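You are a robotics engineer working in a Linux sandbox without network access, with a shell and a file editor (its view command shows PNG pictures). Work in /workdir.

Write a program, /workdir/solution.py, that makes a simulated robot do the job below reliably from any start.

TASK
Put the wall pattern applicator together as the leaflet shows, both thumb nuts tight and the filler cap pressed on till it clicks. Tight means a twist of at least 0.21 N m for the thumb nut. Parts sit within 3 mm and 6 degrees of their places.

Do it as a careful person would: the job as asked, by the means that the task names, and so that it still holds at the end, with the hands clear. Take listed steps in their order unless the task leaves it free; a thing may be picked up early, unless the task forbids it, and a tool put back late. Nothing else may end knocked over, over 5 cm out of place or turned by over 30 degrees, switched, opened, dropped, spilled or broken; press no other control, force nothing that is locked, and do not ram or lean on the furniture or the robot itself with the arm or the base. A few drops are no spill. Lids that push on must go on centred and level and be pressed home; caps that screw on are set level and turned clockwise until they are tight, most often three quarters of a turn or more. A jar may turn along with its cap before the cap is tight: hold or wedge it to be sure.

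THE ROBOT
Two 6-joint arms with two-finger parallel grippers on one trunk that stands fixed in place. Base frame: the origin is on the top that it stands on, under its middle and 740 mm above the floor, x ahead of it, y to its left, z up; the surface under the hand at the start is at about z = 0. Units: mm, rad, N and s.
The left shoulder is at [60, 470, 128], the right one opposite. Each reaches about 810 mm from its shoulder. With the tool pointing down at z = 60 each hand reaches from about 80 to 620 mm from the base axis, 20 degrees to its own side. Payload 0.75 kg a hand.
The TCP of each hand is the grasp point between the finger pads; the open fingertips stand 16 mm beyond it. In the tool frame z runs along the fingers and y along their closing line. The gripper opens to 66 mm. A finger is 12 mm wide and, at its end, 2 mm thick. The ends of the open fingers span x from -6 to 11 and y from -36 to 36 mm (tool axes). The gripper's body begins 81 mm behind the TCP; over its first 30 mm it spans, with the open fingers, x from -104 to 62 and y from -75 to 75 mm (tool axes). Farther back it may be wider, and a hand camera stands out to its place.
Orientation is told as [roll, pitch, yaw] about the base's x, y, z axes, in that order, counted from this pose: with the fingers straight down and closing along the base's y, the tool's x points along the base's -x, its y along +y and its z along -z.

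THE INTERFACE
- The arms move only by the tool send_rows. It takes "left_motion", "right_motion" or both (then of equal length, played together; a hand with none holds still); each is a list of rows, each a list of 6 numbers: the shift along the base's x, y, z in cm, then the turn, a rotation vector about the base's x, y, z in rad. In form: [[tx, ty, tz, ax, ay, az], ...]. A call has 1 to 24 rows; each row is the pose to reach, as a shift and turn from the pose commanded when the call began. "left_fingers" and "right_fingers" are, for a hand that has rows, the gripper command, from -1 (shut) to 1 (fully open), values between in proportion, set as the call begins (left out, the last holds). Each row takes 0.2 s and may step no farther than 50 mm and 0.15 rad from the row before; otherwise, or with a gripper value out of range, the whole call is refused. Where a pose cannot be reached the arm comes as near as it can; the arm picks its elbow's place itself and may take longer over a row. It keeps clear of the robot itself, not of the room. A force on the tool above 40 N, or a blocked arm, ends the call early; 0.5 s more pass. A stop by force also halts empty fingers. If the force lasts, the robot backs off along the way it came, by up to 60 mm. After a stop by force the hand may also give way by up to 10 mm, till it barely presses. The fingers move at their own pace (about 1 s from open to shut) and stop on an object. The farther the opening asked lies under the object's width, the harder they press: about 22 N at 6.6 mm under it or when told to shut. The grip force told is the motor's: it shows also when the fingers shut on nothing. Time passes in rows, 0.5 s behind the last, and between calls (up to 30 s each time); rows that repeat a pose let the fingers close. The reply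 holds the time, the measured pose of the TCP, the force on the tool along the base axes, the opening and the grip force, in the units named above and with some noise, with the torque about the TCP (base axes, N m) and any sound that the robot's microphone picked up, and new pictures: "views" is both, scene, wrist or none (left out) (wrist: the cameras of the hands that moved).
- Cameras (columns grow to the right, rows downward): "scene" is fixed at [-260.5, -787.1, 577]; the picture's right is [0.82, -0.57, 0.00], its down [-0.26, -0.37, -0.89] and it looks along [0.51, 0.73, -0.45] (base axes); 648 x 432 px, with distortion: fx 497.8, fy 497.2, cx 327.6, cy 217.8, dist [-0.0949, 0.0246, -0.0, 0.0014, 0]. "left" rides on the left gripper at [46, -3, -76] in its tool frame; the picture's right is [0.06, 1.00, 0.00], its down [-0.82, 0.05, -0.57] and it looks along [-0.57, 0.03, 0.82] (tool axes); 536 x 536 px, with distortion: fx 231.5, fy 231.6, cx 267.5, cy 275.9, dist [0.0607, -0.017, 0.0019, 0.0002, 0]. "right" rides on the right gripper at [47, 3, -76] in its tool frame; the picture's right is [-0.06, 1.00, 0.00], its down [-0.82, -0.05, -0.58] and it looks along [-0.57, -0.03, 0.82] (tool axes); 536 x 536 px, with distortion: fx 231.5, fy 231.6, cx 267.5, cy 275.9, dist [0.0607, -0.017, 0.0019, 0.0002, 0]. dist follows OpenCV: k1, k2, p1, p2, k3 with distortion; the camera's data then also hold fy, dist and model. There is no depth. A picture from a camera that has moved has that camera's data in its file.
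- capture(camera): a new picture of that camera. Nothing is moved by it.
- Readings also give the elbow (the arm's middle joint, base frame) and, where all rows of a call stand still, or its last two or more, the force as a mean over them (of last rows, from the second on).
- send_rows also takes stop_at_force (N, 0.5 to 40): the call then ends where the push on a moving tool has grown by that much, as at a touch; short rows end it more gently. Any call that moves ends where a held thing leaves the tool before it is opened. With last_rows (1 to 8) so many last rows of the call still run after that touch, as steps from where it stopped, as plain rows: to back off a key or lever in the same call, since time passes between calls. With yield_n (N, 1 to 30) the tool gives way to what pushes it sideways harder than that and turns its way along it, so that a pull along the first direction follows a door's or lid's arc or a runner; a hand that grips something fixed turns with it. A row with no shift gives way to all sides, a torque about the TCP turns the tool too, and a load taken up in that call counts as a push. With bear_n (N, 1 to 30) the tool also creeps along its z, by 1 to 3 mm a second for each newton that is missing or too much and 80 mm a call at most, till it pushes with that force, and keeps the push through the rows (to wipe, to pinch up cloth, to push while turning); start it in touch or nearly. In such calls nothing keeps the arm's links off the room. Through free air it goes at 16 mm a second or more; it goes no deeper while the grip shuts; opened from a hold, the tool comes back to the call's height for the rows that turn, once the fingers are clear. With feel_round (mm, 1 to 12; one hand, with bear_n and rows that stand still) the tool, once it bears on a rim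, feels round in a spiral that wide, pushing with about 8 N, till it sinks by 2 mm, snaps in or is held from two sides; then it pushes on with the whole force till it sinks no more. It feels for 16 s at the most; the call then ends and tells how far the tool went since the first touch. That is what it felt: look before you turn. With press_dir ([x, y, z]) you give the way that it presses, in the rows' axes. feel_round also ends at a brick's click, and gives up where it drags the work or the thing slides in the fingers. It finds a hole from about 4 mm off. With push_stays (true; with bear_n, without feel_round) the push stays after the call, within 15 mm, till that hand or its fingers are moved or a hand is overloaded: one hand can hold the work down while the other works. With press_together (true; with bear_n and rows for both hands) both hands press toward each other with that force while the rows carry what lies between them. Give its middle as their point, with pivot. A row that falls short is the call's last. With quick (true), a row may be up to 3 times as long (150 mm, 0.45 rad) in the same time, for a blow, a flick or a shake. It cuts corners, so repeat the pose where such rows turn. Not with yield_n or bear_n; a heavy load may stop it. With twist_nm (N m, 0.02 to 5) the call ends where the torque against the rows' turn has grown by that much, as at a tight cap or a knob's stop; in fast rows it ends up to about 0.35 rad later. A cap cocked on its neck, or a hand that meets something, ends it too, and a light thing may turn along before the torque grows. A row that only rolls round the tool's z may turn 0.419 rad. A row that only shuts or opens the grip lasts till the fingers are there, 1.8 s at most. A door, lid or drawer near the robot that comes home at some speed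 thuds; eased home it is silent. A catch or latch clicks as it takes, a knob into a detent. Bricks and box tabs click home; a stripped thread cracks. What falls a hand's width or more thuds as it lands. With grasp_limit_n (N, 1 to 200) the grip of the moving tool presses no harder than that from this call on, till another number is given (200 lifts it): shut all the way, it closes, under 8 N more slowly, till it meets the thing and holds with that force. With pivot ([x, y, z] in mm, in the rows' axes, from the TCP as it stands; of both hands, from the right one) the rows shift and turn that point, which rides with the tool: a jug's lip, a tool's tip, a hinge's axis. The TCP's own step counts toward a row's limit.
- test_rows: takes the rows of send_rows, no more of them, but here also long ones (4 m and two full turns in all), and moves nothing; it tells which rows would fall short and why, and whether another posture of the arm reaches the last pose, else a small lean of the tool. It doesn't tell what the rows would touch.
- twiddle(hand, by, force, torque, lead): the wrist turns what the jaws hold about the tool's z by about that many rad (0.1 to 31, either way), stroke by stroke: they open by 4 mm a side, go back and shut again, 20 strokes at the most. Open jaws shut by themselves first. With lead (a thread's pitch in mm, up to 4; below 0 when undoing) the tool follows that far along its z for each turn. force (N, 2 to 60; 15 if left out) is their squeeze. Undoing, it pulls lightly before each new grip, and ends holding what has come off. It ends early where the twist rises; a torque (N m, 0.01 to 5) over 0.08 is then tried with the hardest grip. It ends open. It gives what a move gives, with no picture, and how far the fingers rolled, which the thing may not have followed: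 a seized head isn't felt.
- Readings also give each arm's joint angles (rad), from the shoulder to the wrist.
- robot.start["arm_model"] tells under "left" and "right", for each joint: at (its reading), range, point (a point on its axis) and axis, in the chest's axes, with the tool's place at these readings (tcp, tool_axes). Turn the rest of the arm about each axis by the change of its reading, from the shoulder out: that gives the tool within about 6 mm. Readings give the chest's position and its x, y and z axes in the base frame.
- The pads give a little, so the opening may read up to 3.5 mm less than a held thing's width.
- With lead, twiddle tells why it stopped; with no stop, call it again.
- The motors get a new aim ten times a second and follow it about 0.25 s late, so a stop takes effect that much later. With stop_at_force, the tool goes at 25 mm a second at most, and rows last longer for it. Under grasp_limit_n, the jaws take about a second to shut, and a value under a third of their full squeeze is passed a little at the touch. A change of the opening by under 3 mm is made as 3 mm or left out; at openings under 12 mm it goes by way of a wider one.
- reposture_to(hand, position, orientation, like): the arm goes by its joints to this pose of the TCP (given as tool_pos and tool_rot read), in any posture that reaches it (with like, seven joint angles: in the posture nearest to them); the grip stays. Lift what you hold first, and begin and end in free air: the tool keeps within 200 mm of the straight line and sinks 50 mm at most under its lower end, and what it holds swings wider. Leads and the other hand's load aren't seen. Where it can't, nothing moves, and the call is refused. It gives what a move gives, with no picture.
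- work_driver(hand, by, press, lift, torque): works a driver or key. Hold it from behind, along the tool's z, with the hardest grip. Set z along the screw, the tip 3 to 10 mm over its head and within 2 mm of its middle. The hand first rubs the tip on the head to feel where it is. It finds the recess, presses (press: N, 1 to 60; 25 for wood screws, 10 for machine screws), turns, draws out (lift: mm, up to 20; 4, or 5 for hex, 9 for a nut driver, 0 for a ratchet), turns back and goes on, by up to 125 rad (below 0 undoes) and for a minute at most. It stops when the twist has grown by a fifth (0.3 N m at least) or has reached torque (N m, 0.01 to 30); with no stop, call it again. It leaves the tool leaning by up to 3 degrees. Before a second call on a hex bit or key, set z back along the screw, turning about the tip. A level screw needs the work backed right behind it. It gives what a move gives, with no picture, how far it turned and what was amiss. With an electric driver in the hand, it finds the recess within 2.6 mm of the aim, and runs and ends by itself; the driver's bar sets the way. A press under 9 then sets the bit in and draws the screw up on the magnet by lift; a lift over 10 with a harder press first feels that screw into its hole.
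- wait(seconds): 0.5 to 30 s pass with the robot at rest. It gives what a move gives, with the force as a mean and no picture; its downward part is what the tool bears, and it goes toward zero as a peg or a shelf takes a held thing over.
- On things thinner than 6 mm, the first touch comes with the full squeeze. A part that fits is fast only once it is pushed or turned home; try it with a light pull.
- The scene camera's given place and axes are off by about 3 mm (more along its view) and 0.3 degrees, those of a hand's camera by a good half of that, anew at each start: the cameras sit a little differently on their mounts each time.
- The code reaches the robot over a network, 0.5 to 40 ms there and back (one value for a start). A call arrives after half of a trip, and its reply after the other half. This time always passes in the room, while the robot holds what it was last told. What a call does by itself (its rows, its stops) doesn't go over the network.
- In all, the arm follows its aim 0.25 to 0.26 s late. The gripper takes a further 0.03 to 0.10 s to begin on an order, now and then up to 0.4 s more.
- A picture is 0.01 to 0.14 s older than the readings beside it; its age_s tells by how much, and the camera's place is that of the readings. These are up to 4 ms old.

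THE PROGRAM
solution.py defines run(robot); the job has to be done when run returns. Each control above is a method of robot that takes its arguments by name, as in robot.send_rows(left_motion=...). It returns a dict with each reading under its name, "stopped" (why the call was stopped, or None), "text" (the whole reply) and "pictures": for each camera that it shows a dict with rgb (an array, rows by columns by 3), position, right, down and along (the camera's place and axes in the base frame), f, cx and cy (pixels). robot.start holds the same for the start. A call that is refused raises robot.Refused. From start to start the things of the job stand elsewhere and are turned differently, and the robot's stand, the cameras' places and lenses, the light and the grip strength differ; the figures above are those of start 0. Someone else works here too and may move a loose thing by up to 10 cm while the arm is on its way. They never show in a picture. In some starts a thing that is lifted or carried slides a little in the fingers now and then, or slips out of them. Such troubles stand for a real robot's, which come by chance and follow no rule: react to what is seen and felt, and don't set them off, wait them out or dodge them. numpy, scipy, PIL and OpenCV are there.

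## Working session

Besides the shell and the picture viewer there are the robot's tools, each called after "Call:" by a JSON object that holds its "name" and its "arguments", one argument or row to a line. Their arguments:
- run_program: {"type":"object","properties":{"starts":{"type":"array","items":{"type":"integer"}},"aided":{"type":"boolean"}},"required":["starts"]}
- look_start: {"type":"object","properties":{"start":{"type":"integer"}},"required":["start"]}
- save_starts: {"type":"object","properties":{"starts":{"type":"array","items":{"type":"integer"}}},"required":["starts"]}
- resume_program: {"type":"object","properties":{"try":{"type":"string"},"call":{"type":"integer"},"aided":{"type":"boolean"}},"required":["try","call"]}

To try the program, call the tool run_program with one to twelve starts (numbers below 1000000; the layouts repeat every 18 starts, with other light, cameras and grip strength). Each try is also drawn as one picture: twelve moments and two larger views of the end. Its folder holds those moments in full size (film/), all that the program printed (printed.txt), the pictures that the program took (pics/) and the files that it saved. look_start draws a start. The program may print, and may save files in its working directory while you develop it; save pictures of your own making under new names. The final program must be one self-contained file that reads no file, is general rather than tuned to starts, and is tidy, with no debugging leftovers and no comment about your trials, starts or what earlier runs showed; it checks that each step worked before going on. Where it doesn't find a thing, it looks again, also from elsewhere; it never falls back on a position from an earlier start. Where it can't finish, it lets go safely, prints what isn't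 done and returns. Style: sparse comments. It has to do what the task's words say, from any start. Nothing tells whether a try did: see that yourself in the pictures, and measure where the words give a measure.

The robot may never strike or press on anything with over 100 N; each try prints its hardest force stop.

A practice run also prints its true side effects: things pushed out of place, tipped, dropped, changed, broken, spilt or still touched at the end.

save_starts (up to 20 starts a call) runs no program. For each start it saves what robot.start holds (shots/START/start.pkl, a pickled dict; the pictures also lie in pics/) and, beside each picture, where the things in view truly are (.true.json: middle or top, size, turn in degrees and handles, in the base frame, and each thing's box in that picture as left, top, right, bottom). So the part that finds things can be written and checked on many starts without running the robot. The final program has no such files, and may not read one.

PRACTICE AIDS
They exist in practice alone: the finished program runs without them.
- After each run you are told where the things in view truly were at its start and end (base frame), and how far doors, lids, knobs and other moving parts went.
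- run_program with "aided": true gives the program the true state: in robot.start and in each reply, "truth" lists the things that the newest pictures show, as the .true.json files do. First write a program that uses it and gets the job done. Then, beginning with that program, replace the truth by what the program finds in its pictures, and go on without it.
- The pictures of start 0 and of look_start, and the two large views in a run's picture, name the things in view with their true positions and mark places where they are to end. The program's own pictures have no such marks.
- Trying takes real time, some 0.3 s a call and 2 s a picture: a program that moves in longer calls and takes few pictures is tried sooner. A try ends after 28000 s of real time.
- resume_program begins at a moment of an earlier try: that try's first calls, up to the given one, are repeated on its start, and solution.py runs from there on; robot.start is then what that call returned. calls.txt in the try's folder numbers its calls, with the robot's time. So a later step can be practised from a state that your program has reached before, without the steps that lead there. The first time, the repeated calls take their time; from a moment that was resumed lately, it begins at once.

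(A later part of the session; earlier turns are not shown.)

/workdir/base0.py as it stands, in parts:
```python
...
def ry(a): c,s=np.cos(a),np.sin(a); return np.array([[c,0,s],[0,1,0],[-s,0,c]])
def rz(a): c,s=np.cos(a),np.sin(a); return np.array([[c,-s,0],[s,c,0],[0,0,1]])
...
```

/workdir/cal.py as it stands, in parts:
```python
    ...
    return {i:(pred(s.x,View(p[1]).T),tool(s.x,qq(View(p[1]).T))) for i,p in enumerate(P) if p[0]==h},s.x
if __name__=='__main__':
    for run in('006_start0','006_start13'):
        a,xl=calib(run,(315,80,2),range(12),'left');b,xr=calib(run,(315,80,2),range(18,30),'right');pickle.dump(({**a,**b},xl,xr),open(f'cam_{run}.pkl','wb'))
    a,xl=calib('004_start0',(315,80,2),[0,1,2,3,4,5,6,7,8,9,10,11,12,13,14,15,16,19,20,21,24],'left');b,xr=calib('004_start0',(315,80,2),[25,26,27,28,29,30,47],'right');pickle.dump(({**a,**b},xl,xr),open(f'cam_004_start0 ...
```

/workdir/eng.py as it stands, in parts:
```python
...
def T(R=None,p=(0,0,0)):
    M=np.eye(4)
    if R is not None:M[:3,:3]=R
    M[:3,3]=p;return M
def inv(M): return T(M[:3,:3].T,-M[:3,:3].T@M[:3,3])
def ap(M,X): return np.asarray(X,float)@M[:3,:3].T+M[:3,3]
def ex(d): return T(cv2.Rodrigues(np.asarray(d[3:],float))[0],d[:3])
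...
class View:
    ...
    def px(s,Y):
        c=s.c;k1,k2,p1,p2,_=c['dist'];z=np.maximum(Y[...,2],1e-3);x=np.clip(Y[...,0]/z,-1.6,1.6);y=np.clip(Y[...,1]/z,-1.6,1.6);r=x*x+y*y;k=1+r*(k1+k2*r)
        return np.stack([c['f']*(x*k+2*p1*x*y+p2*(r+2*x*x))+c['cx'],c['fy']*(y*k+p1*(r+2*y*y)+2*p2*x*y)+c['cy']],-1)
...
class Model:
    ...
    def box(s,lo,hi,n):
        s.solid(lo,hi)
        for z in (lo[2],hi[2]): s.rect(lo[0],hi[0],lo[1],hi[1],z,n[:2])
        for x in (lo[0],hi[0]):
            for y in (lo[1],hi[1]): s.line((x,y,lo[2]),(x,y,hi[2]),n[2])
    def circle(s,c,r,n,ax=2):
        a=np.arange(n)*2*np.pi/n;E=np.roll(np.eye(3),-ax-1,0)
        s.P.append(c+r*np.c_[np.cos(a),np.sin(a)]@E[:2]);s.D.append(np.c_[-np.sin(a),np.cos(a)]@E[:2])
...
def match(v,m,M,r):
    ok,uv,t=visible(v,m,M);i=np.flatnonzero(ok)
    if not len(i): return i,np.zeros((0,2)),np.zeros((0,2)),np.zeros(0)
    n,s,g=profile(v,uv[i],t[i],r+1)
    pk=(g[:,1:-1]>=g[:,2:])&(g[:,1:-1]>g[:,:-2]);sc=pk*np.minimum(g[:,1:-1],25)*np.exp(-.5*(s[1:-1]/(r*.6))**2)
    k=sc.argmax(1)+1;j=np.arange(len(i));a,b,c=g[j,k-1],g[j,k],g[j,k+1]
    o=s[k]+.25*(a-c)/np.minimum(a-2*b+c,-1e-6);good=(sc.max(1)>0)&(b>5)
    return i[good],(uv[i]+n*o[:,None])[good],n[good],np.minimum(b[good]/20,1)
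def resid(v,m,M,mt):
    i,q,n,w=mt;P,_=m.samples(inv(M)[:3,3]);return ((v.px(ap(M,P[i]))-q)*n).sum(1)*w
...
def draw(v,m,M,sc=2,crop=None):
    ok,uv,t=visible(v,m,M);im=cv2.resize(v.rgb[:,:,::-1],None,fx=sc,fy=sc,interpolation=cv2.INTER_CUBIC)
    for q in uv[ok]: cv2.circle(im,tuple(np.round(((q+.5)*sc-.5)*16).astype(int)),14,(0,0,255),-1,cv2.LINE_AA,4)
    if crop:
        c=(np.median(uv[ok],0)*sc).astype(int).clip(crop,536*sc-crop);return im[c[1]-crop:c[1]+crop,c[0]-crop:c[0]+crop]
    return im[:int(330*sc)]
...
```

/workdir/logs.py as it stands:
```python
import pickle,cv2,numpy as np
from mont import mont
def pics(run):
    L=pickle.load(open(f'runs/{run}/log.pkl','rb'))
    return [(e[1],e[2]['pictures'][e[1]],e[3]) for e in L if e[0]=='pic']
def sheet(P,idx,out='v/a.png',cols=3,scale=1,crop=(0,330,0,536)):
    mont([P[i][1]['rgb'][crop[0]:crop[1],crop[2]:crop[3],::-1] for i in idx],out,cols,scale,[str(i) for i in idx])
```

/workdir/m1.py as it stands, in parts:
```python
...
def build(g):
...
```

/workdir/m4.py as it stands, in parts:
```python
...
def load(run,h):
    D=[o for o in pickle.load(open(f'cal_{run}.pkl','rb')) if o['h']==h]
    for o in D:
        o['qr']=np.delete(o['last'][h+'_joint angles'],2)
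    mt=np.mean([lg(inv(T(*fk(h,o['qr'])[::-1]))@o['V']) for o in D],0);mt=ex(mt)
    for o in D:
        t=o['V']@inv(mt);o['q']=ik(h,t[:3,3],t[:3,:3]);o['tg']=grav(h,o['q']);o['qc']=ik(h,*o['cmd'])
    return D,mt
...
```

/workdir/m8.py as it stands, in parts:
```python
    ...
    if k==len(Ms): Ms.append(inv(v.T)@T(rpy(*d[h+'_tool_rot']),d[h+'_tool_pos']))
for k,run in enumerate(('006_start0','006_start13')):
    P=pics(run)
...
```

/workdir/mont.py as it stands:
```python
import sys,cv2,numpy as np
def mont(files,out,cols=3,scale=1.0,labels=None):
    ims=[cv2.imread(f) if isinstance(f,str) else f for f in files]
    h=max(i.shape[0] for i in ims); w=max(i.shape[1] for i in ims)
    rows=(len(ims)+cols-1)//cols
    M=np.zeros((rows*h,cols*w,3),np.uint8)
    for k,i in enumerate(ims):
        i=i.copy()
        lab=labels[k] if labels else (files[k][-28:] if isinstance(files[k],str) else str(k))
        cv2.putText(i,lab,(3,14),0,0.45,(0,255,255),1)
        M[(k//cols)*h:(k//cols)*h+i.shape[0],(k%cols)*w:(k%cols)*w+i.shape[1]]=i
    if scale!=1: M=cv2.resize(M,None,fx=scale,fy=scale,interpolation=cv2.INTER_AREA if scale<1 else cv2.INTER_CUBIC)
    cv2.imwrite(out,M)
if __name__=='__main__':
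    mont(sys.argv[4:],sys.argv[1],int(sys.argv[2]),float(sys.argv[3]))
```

View /workdir/v/a.png

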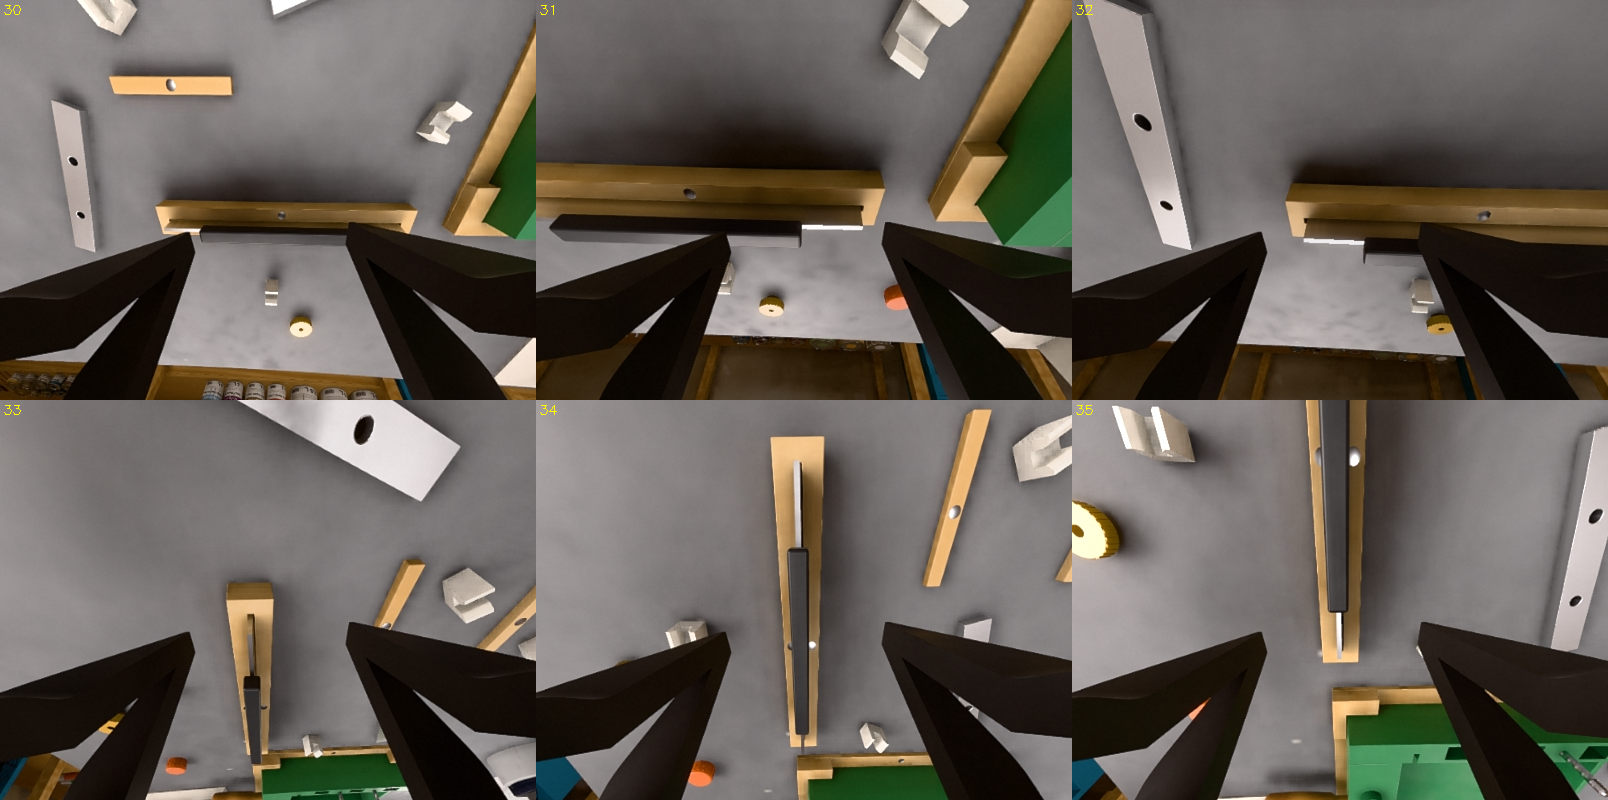

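View /workdir/v/b.png

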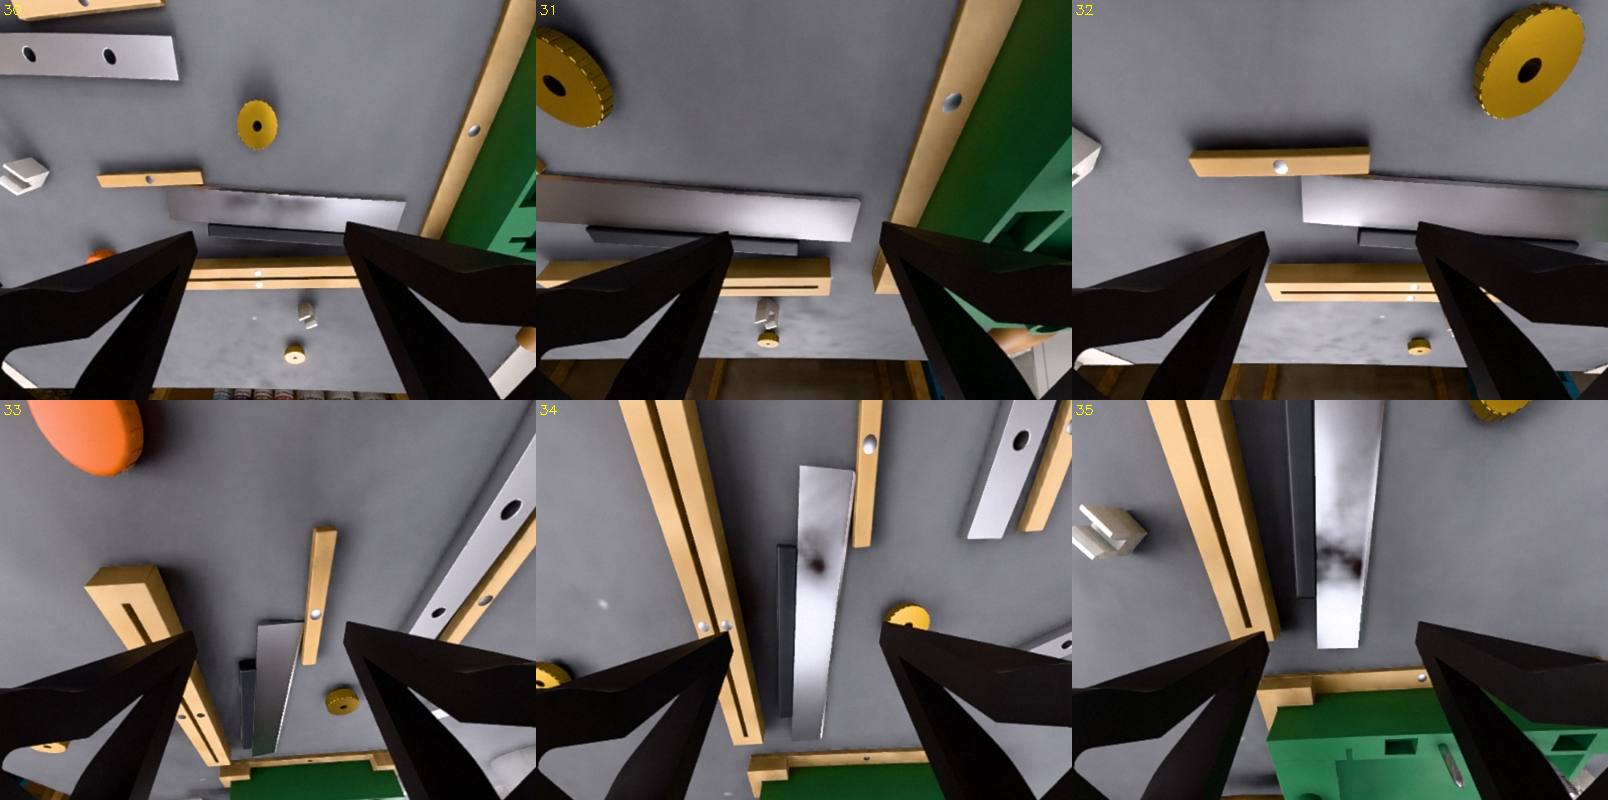

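```bash
cd /workdir && cat > m9.py <<'E'
from eng import *
import sys
def ortho(run,i,M,ext,sc=3,gam=.7):
    P=pics(run);C=pickle.load(open(f'cam_{run}.pkl','rb'))[0];v=View(P[i][1])
    a,b=np.meshgrid(np.arange(ext[0],ext[1],1/sc),np.arange(ext[2],ext[3],1/sc));X=np.stack([a,b,0*a],-1)
    uv=v.px(ap(inv(C[i][0])@M,X)).astype('f4');im=cv2.remap((255*(v.rgb[:,:,::-1]/255)**gam).astype('u1'),uv,None,cv2.INTER_CUBIC)
    return im
def fixed(items,build,g,free,rs=(4,3,2,2),sig=(.4,.001)):
    """items: (run,i,objkey); object pose dict in g['poses']"""
    vs=[];g=dict(g)
    for run,i,W in items:
        P=PP.setdefault(run,pics(run)) if run not in PP else PP[run];C=pickle.load(open(f'cam_{run}.pkl','rb'))[0];vs.append((View(P[i][1]),inv(C[i][0]),W))
    n=len(free);x=np.r_[[g[k] for k in free],np.zeros(6*len(vs))].astype(float)
    def Ms(x):
        gg={**g,**dict(zip(free,x))};return gg,[ex(x[n+6*j:n+6*j+6])@c@W(gg) for j,(v,c,W) in enumerate(vs)]
    for r in rs:
        gg,M=Ms(x);m=build(gg);mts=[match(v[0],m,a,r) for v,a in zip(vs,M)];x0=x.copy()
        def f(x):
            gg,M=Ms(x);m=build(gg);return np.r_[np.concatenate([resid(v[0],m,a,t) for v,a,t in zip(vs,M,mts)])*.7,(x[n:].reshape(-1,6)/np.repeat(sig,3)).ravel()*.5,(x-x0)[:n]*.02]
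        s=least_squares(f,x,loss='cauchy',f_scale=r/4,max_nfev=8,x_scale=np.r_[np.ones(n),np.tile([1,1,1,.005,.005,.005],len(vs))]);x=s.x
    gg,M=Ms(x);c=np.sqrt(np.diag(np.linalg.inv(s.jac.T@s.jac)))*.4
    print(' '.join(f'{k}={gg[k]:.2f}({e:.2f})' for k,e in zip(free,c)),np.median(np.abs(s.fun)))
    return gg,[(v[0],build(gg),a) for v,a in zip(vs,M)]
PP={}
def wiper(g):
    globals().update(g);m=Model();m.box((-t,-l,0),(t,l,hb),(1,50,8));m.box((-w,-gl,g0),(w,gl,h),(4,40,4))
    if g.get('sw'): m.box((-sw,-sl,-z0),(sw,sl,sh-z0),(8,40,4))
    return m
if __name__=='__main__':
    for st in(0,13):
        d=json.load(open(f'shots/{st}/pics/000_scene.true.json'));print([t for t in (d if isinstance(d,list) else d['things']) if 'wiper' in t['name'] or 'nut' in t['name']])
    G=dict(t=1.5,l=106,hb=37,w=5,gl=65,g0=35,h=45,sw=13,sl=116,z0=5,sh=18,X=461,Y=-210,A=0)
    g,o=fixed([('006_start0',i,lambda g:T(rz(g['A']/100),(g['X'],g['Y'],5))) for i in range(30,37)],wiper,G,'X Y A t l hb w gl g0 h sw sl sh'.split(),(8,6,4,3,2,2))
    mont([draw(*a,sc=1.3) for a in o[:6]],'v/a.png',3)
E
python3 m9.py
```

```text
[{'name': 'paint wiper', 'centre': [461.0, -210.0, 28.0], 'size': [212.0, 12.0, 45.0], 'yaw': -90.0, 'tilt': 2, 'foot_top_z': [5.0, 50.0], 'box': [431, 237, 496, 287]}, {'name': 'thumb nut', 'centre': [610.0, -180.0, 8.0], 'size': [28.0, 28.0, 16.0], 'yaw': 58.0, 'tilt': 0, 'foot_top_z': [0.0, 16.0], 'box': [481, 235, 494, 246]}, {'name': 'thumb nut', 'centre': [135.0, 62.0, 8.0], 'size': [28.0, 28.0, 16.0], 'yaw': 88.0, 'tilt': 0, 'foot_top_z': [0.0, 16.0], 'box': [250, 251, 263, 263]}]
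[{'name': 'paint wiper', 'centre': [399.0, -183.0, 5.0], 'size': [212.0, 12.0, 45.0], 'yaw': 83.0, 'tilt': 81, 'foot_top_z': [-5.0, 14.0], 'box': [344, 225, 396, 241]}, {'name': 'thumb nut', 'centre': [326.0, -199.0, 8.0], 'size': [28.0, 28.0, 16.0], 'yaw': 179.0, 'tilt': 0, 'foot_top_z': [0.0, 16.0], 'box': [384, 234, 393, 242]}, {'name': 'thumb nut', 'centre': [609.0, -171.0, 8.0], 'size': [28.0, 28.0, 16.0], 'yaw': -86.0, 'tilt': 0, 'foot_top_z': [0.0, 16.0], 'box': [313, 213, 322, 220]}]
X=459.60(0.32) Y=-210.62(0.21) A=-0.06(0.10) t=1.54(0.06) l=105.53(0.20) hb=33.31(0.16) w=4.84(0.03) gl=68.23(0.15) g0=33.43(0.21) h=46.09(0.15) sw=13.98(0.04) sl=117.55(0.17) sh=19.61(0.12) 0.14390473144918675
```

View /workdir/v/a.png

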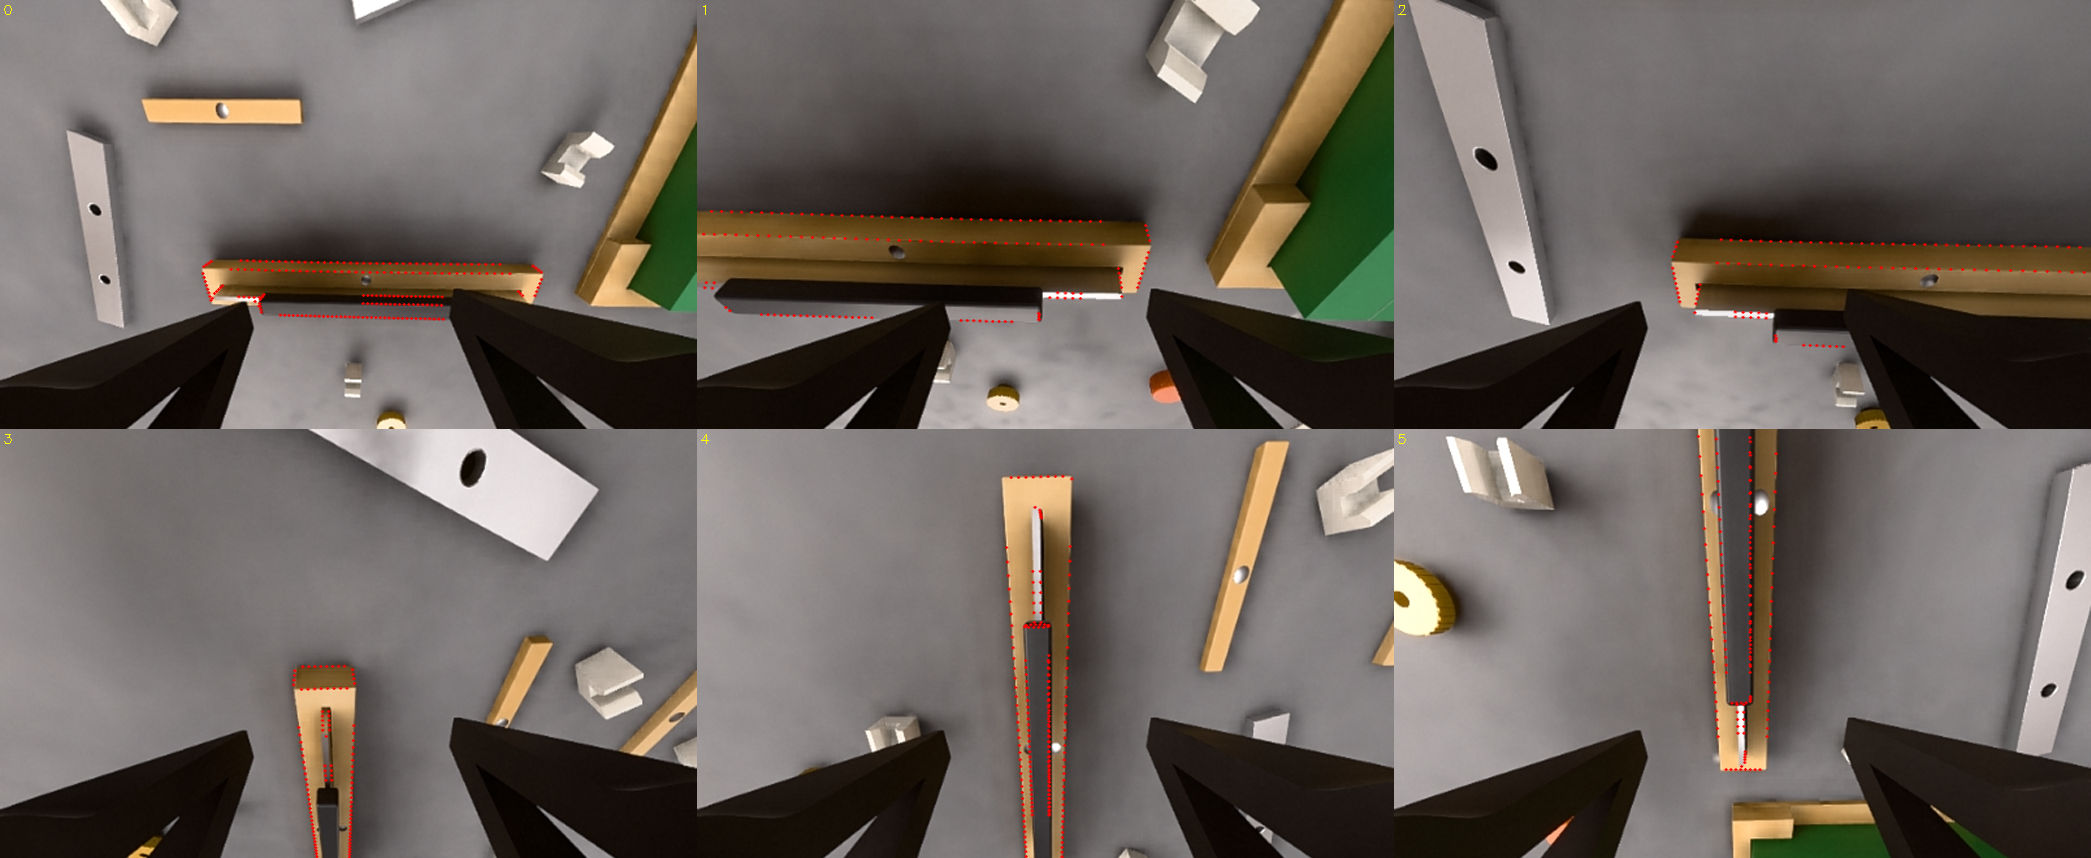

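```bash
cd /workdir && cat > m10.py <<'E'
from m9 import *
ims=[]
G=dict(t=1.5,l=106,hb=33,w=6,gl=68,g0=33,h=45,sw=0,X=399,Y=-183,A=-12,Z=5,B=141)
def W(g): return T(rz(g['A']/100)@ry(g['B']/100),(g['X'],g['Y'],g['Z']))@T(None,(0,0,-22.5))
g,o=fixed([('006_start13',i,W) for i in range(30,37)],wiper,G,'X Y A Z B l hb w gl h'.split(),(8,6,4,3,2,2))
ims+=[draw(*a,sc=1.3) for a in o[3:6]]
def roller(g):
    globals().update(g);m=Model();m.cyl((0,-l,0),r,2*l,40,1)
    for k in(-1,1):
        m.circle((0,k*l,0),r-1,40,1);m.cyl((0,l if k>0 else -cl,0),cr,cl-l,8,1);m.cyl((0,cl if k>0 else -al,0),ar,al-cl,8,1);m.circle((0,k*al,0),ar,12,1);m.circle((0,k*cl,0),cr-.5,16,1)
    return m
for X in(261,351,441):
    g,o=fixed([('006_start0',i,lambda g:T(rz(g['A']/100),(g['X'],g['Y'],g['Z']))) for i in range(12,18)],roller,dict(l=75,r=25,cl=95,cr=9.7,al=116,ar=4,X=X,Y=375,Z=40,A=0),'X Y A Z l r cl cr al ar'.split(),(6,4,3,2,2))
    if X==351: ims+=[draw(*a,sc=1.3) for a in o]
mont(ims,'v/a.png',3)
E
python3 m10.py
```

```text
X=398.64(0.31) Y=-184.52(0.29) A=-11.42(0.12) Z=3.55(0.37) B=137.95(0.65) l=105.71(0.20) hb=31.55(0.06) w=0.00(0.09) gl=69.35(0.18) h=44.17(0.06) 0.18107074244837768
X=260.95(0.25) Y=375.32(0.23) A=0.03(0.07) Z=40.21(0.59) l=73.61(0.22) r=25.37(0.11) cl=94.82(0.27) cr=9.47(0.09) al=114.99(0.29) ar=3.71(0.08) 0.1967326638591771
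X=350.47(0.27) Y=375.12(0.21) A=-0.23(0.10) Z=40.78(0.46) l=73.85(0.22) r=24.92(0.09) cl=94.84(0.24) cr=9.74(0.06) al=115.24(0.24) ar=3.05(0.04) 0.2006713251902325
X=440.53(0.41) Y=375.24(0.24) A=0.44(0.15) Z=40.47(0.45) l=74.35(0.26) r=25.02(0.08) cl=98.78(0.36) cr=8.99(0.13) al=116.26(0.27) ar=2.74(0.09) 0.2346768236218859
```

View /workdir/v/a.png

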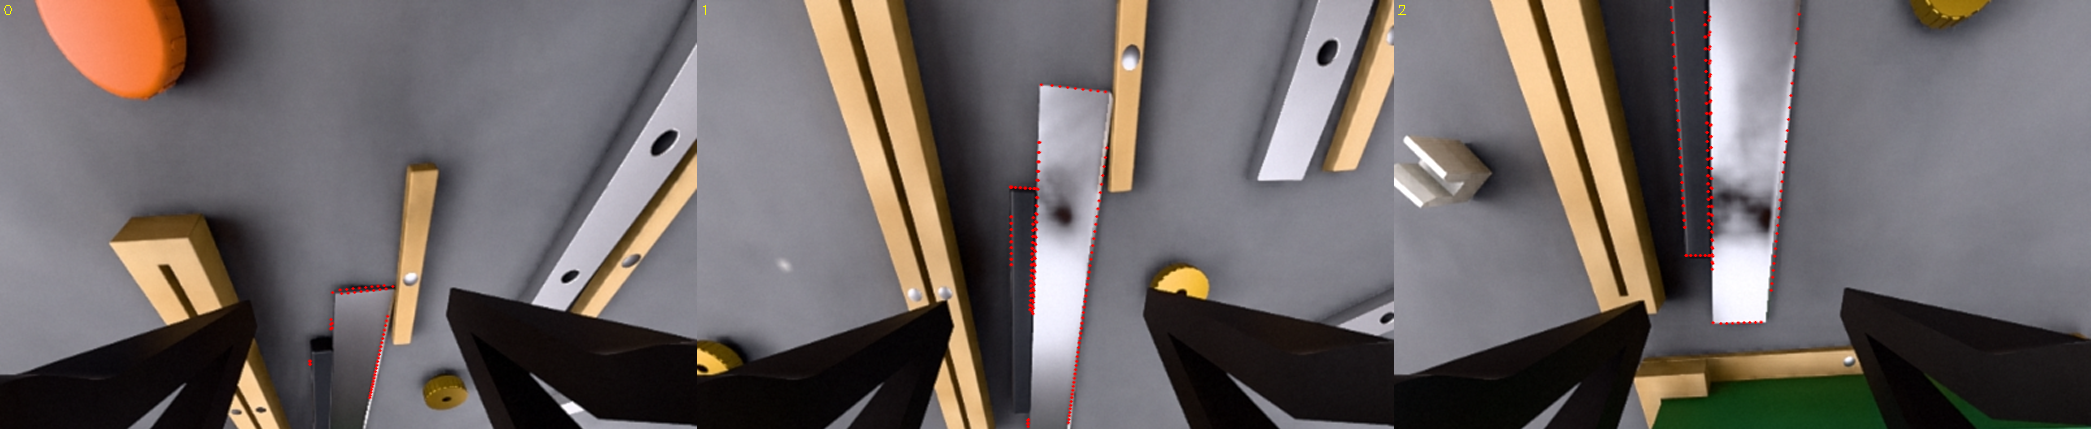

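```bash
cd /workdir && cat > z.py <<'E'
from logs import *
import sys
def zoom(run,items,out='v/a.png',cols=3,sz=520,gam=.6):
    P=pics(run) if isinstance(run,str) else run;ims=[]
    for i,u,v,r in items:
        im=(255*(P[i][1]['rgb'][:,:,::-1]/255)**gam).astype('u1');im=cv2.getRectSubPix(im,(2*r,2*r),(u,v));ims.append(cv2.resize(im,(sz,sz),interpolation=cv2.INTER_CUBIC))
    if out: mont(ims,out,cols)
    return ims
E
python3 -c "
from z import *
a=zoom('006_start13',[(33,270,270,55),(34,270,130,70),(35,250,210,55),(31,270,230,60),(32,280,220,70),(36,268,200,150)],None)
a+=zoom('006_start0',[(33,250,250,55),(34,262,130,60),(36,268,200,150)],None)
mont(a,'v/a.png',3)
"
```

```text
(no output)
```

View /workdir/v/a.png

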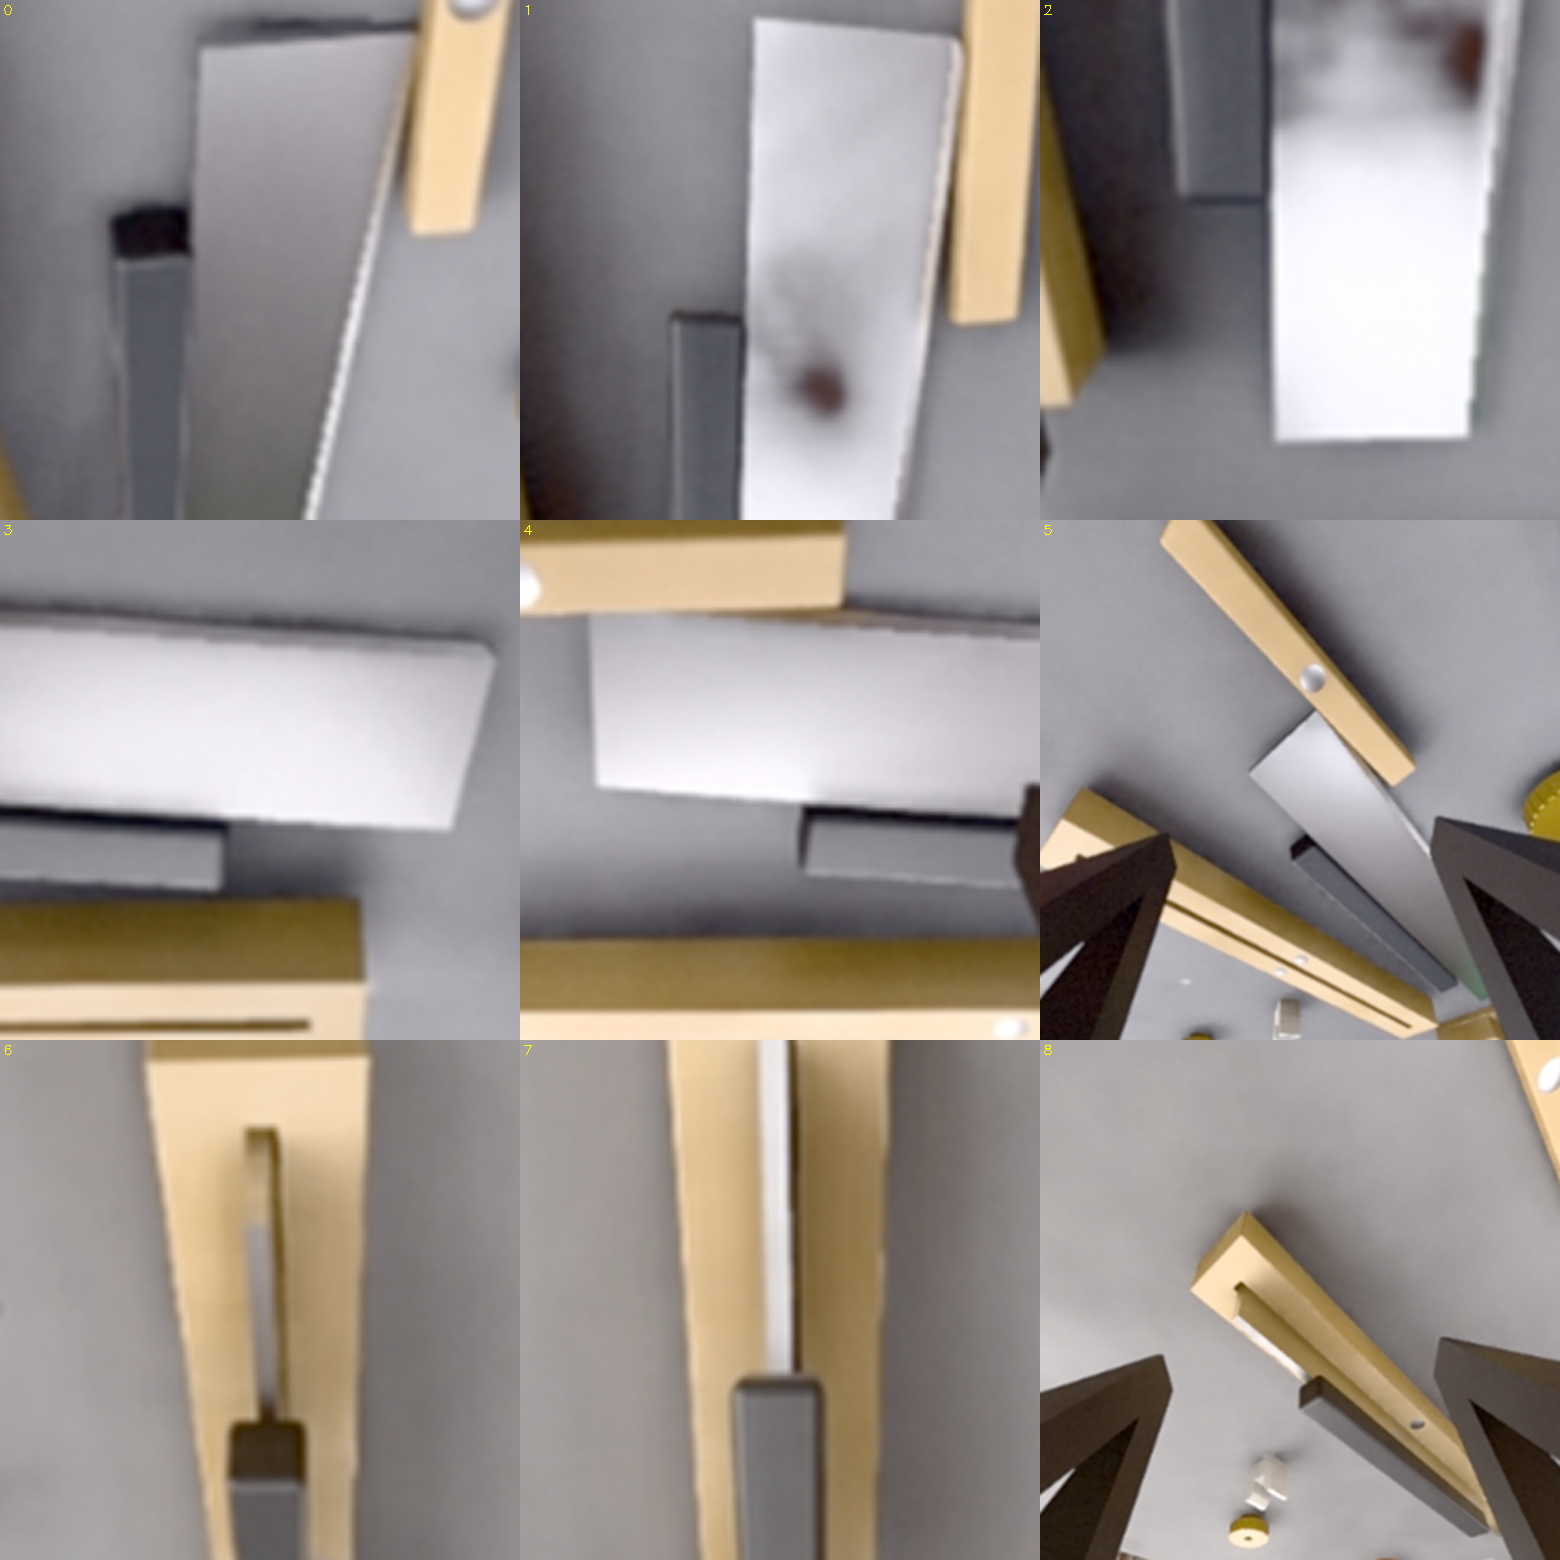

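```bash
cd /workdir && df -h . | tail -1 && ls runs/006_start0 runs/006_start0/pics | head -24 && head -5 runs/006_start0/calls.txt | cut -c1-250 && python3 -c "
import json,glob
S={}
for f in glob.glob('shots/*/pics/*.true.json'):
    d=json.load(open(f));d=d if isinstance(d,list) else d['things']
    for t in d: S.setdefault(t['name'],{}).setdefault(f.split('/')[1],t)
for k,v in S.items(): print(k,len(v),{a:b for a,b in list(v.values())[0].items() if a not in('box','name')})
import pickle
d=pickle.load(open('shots/0/start.pkl','rb'));print(d.keys());print({k:v for k,v in d['pictures']['left'].items() if k!='rgb'})
from z import *
P=pics('004_start0');sheet(P,[15,16,17,18,45,46],'v/b.png',3,1,(0,330,0,536))
P=pics('006_start0');sheet(P,range(12,18),'v/a.png',3,1,(0,536,0,536))
"
```

```text
/dev/vda        252G  2.3G   79G   3% /
runs/006_start0:
calls.txt
film
film.png
log.pkl
pics
printed.txt
solution.py

runs/006_start0/pics:
000_left.json
000_left.png
000_right.json
000_right.png
000_scene.json
000_scene.png
003_left.json
003_left.png
006_left.json
006_left.png
008_left.json
008_left.png
011_left.json
011_left.png
1 1.8 s send_rows
2 3.9 s send_rows
3 3.9 s capture
4 7.8 s send_rows
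5 7.8 s capture
bearing block 18 {'centre': [357.0, -97.0, 13.0], 'size': [14.0, 20.0, 26.0], 'yaw': 49.0, 'tilt': 0, 'foot_top_z': [0.0, 26.0]}
pattern roller 18 {'centre': [300.0, 375.0, 40.0], 'size': [232.0, 50.0, 50.0], 'yaw': -90.0, 'tilt': 9, 'foot_top_z': [11.0, 69.0]}
sponge roller 18 {'centre': [390.0, 375.0, 40.0], 'size': [232.0, 50.0, 50.0], 'yaw': -90.0, 'tilt': 9, 'foot_top_z': [11.0, 69.0]}
scoop roller 18 {'centre': [210.0, 375.0, 40.0], 'size': [232.0, 50.0, 50.0], 'yaw': -90.0, 'tilt': 9, 'foot_top_z': [11.0, 69.0]}
keeper bar 18 {'centre': [253.0, -294.0, 13.0], 'size': [20.0, 136.0, 10.0], 'yaw': -86.0, 'tilt': 0, 'foot_top_z': [8.0, 18.0]}
paint wiper 18 {'centre': [519.0, -100.0, 5.0], 'size': [212.0, 12.0, 45.0], 'yaw': -86.0, 'tilt': 81, 'foot_top_z': [-5.0, 14.0]}
thumb nut 18 {'centre': [341.0, -209.0, 8.0], 'size': [28.0, 28.0, 16.0], 'yaw': 22.0, 'tilt': 0, 'foot_top_z': [0.0, 16.0]}
filler cap 17 {'centre': [100.0, -321.0, 8.0], 'size': [28.0, 28.0, 16.0], 'yaw': -66.0, 'tilt': 0, 'foot_top_z': [0.0, 16.0]}
applicator frame 18 {'centre': [337.0, 80.0, 48.0], 'size': [236.0, 320.0, 84.0], 'yaw': -90.0, 'tilt': 0, 'foot_top_z': [6.0, 90.0]}
applicator leaflet 2 {'centre': [634.0, 270.0, 133.0], 'size': [420.0, 193.0, 265.0], 'yaw': -90.0, 'tilt': 0, 'foot_top_z': [0.0, 265.0]}
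concealed hinge 1 {'centre': [283.0, -493.0, 26.0], 'size': [68.0, 103.0, 38.0], 'yaw': -90.0, 'tilt': 0, 'foot_top_z': [8.0, 45.0]}
dict_keys(['stopped', 'text', 't', 'left_tool_pos', 'left_tool_rot', 'left_contact_force', 'left_moment', 'left_gripper_width', 'left_gripper_force', 'left_joint angles', 'left_elbow', 'right_tool_pos', 'right_tool_rot', 'right_contact_force', 'right_moment', 'right_gripper_width', 'right_gripper_force', 'right_joint angles', 'right_elbow', 'chest position', 'chest axes', 'pictures', 'arm_model'])
{'position': array([302. ,  53.6, 303.3]), 'right': array([-0.0516,  0.9984,  0.0207]), 'down': array([0.8248, 0.0309, 0.5646]), 'along': array([ 0.5631,  0.0461, -0.8251]), 'f': 231.5, 'cx': 267.5, 'cy': 275.9, 'fy': 231.6, 'dist': array([ 0.0607, -0.017 ,  0.0019,  0.0002,  0.    ]), 'model': 'radial', 'age_s': 0.022}
```

View /workdir/v/a.png

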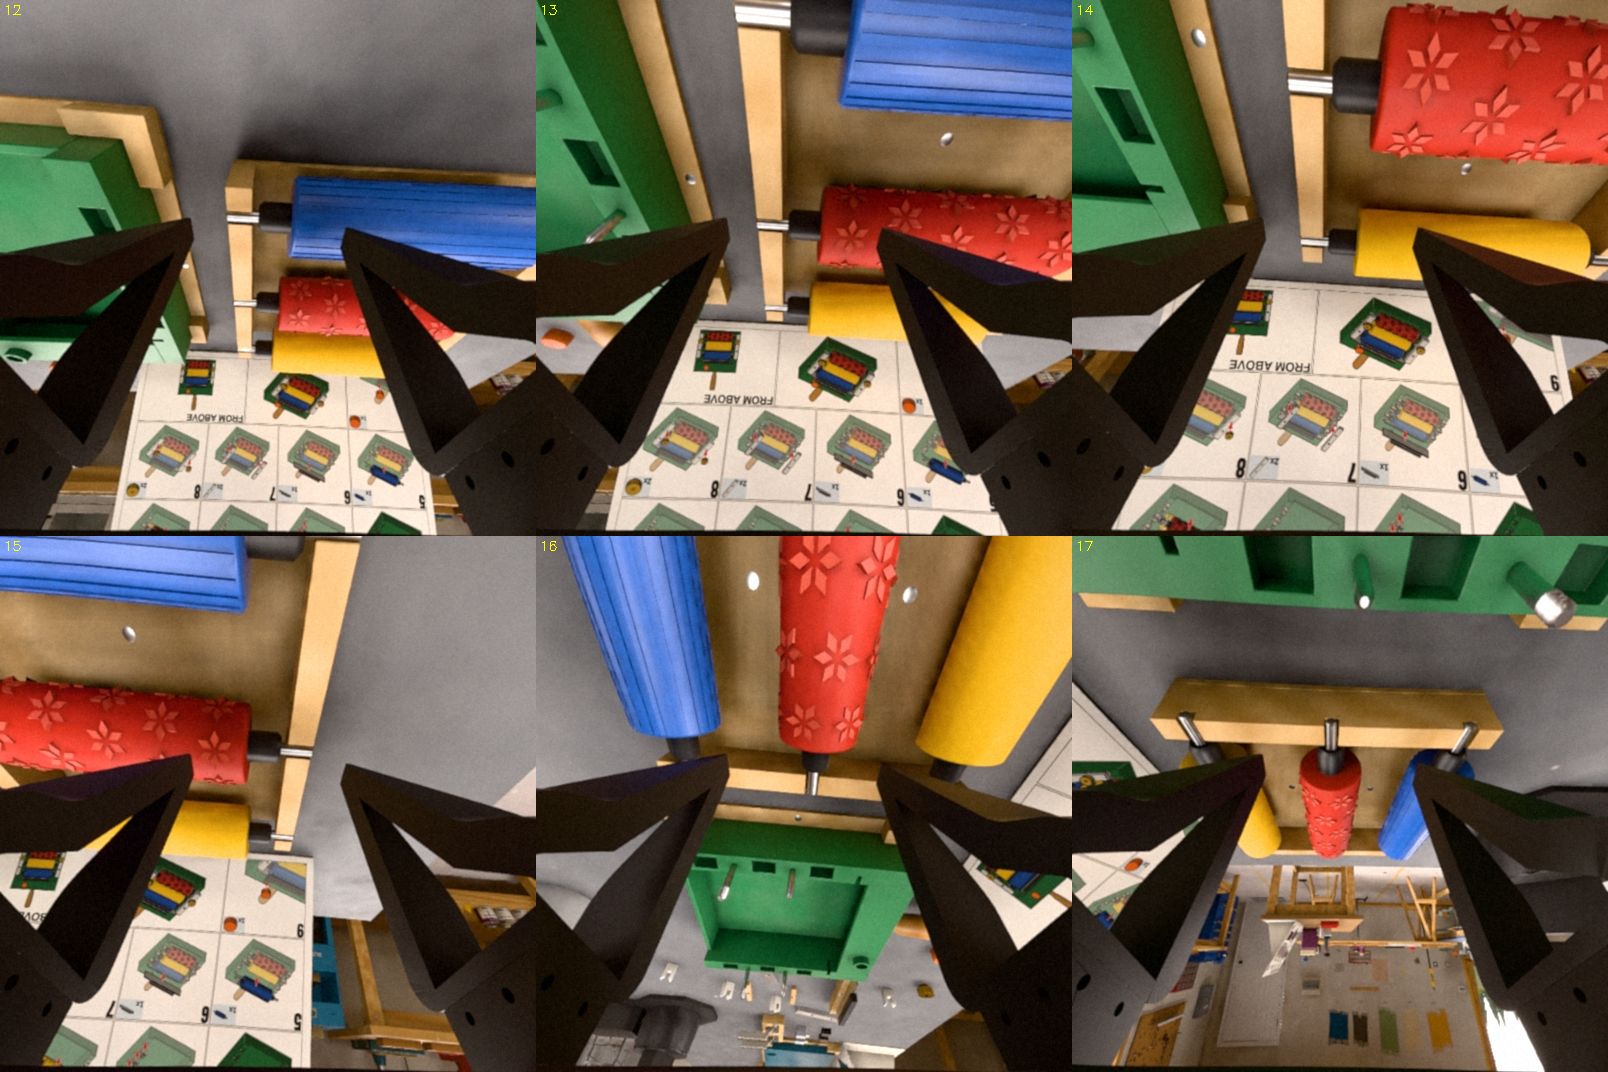

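View /workdir/v/b.png

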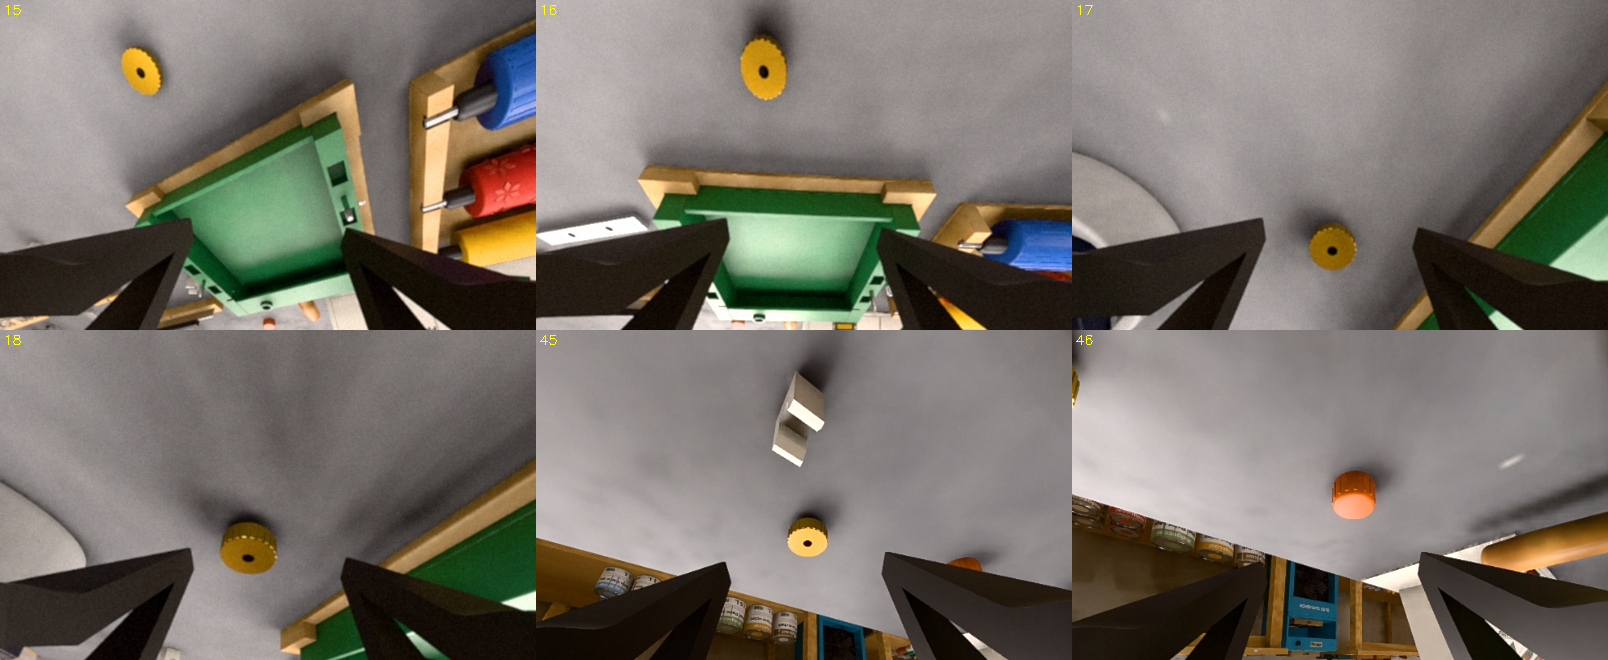

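```bash
cd /workdir && cat > m11.py <<'E'
from m9 import *
from z import zoom
def disc(g):
    m=Model();m.cyl((0,0,g['z0']),g['r'],g['h']-g['z0'],6);m.circle((0,0,g['z0']),g['r'],30);m.circle((0,0,g['h']),g['rt'],30)
    if g['rh']: m.circle((0,0,g['h']),g['rh'],12)
    return m
W=lambda g:T(None,(g['X'],g['Y'],0));ims=[]
for run,idx,X,Y,rh in(('004_start0',(15,16,17,18),135,62,3),('006_start13',(30,31,32,33,34,36),326,-199,3),('004_start0',(45,46),584,-39,0)):
    g,o=fixed([(run,i,W) for i in idx],disc,dict(z0=6 if rh else 0,r=14,rt=13.5,h=16,rh=rh,X=X,Y=Y),('X Y z0 r rt h'+(' rh' if rh else '')).split() if rh else 'X Y r rt'.split(),(6,4,3,2,2))
    for a in o:
        try: ims.append(cv2.resize(draw(*a,sc=4,crop=150),(380,380)))
        except: pass
mont(ims[:12],'v/a.png',4)
E
python3 m11.py
```

```text
X=134.68(0.24) Y=61.45(0.33) z0=7.30(0.63) r=13.97(0.07) rt=14.19(0.07) h=17.11(0.56) rh=2.94(0.06) 0.15506507559640048
X=324.23(0.27) Y=-199.71(0.35) z0=5.11(0.41) r=14.42(0.05) rt=14.13(0.05) h=14.41(0.39) rh=3.17(0.04) 0.1567175326827746
X=581.89(0.39) Y=-39.50(0.44) r=13.66(0.14) rt=13.61(0.12) 0.1634090939219333
```

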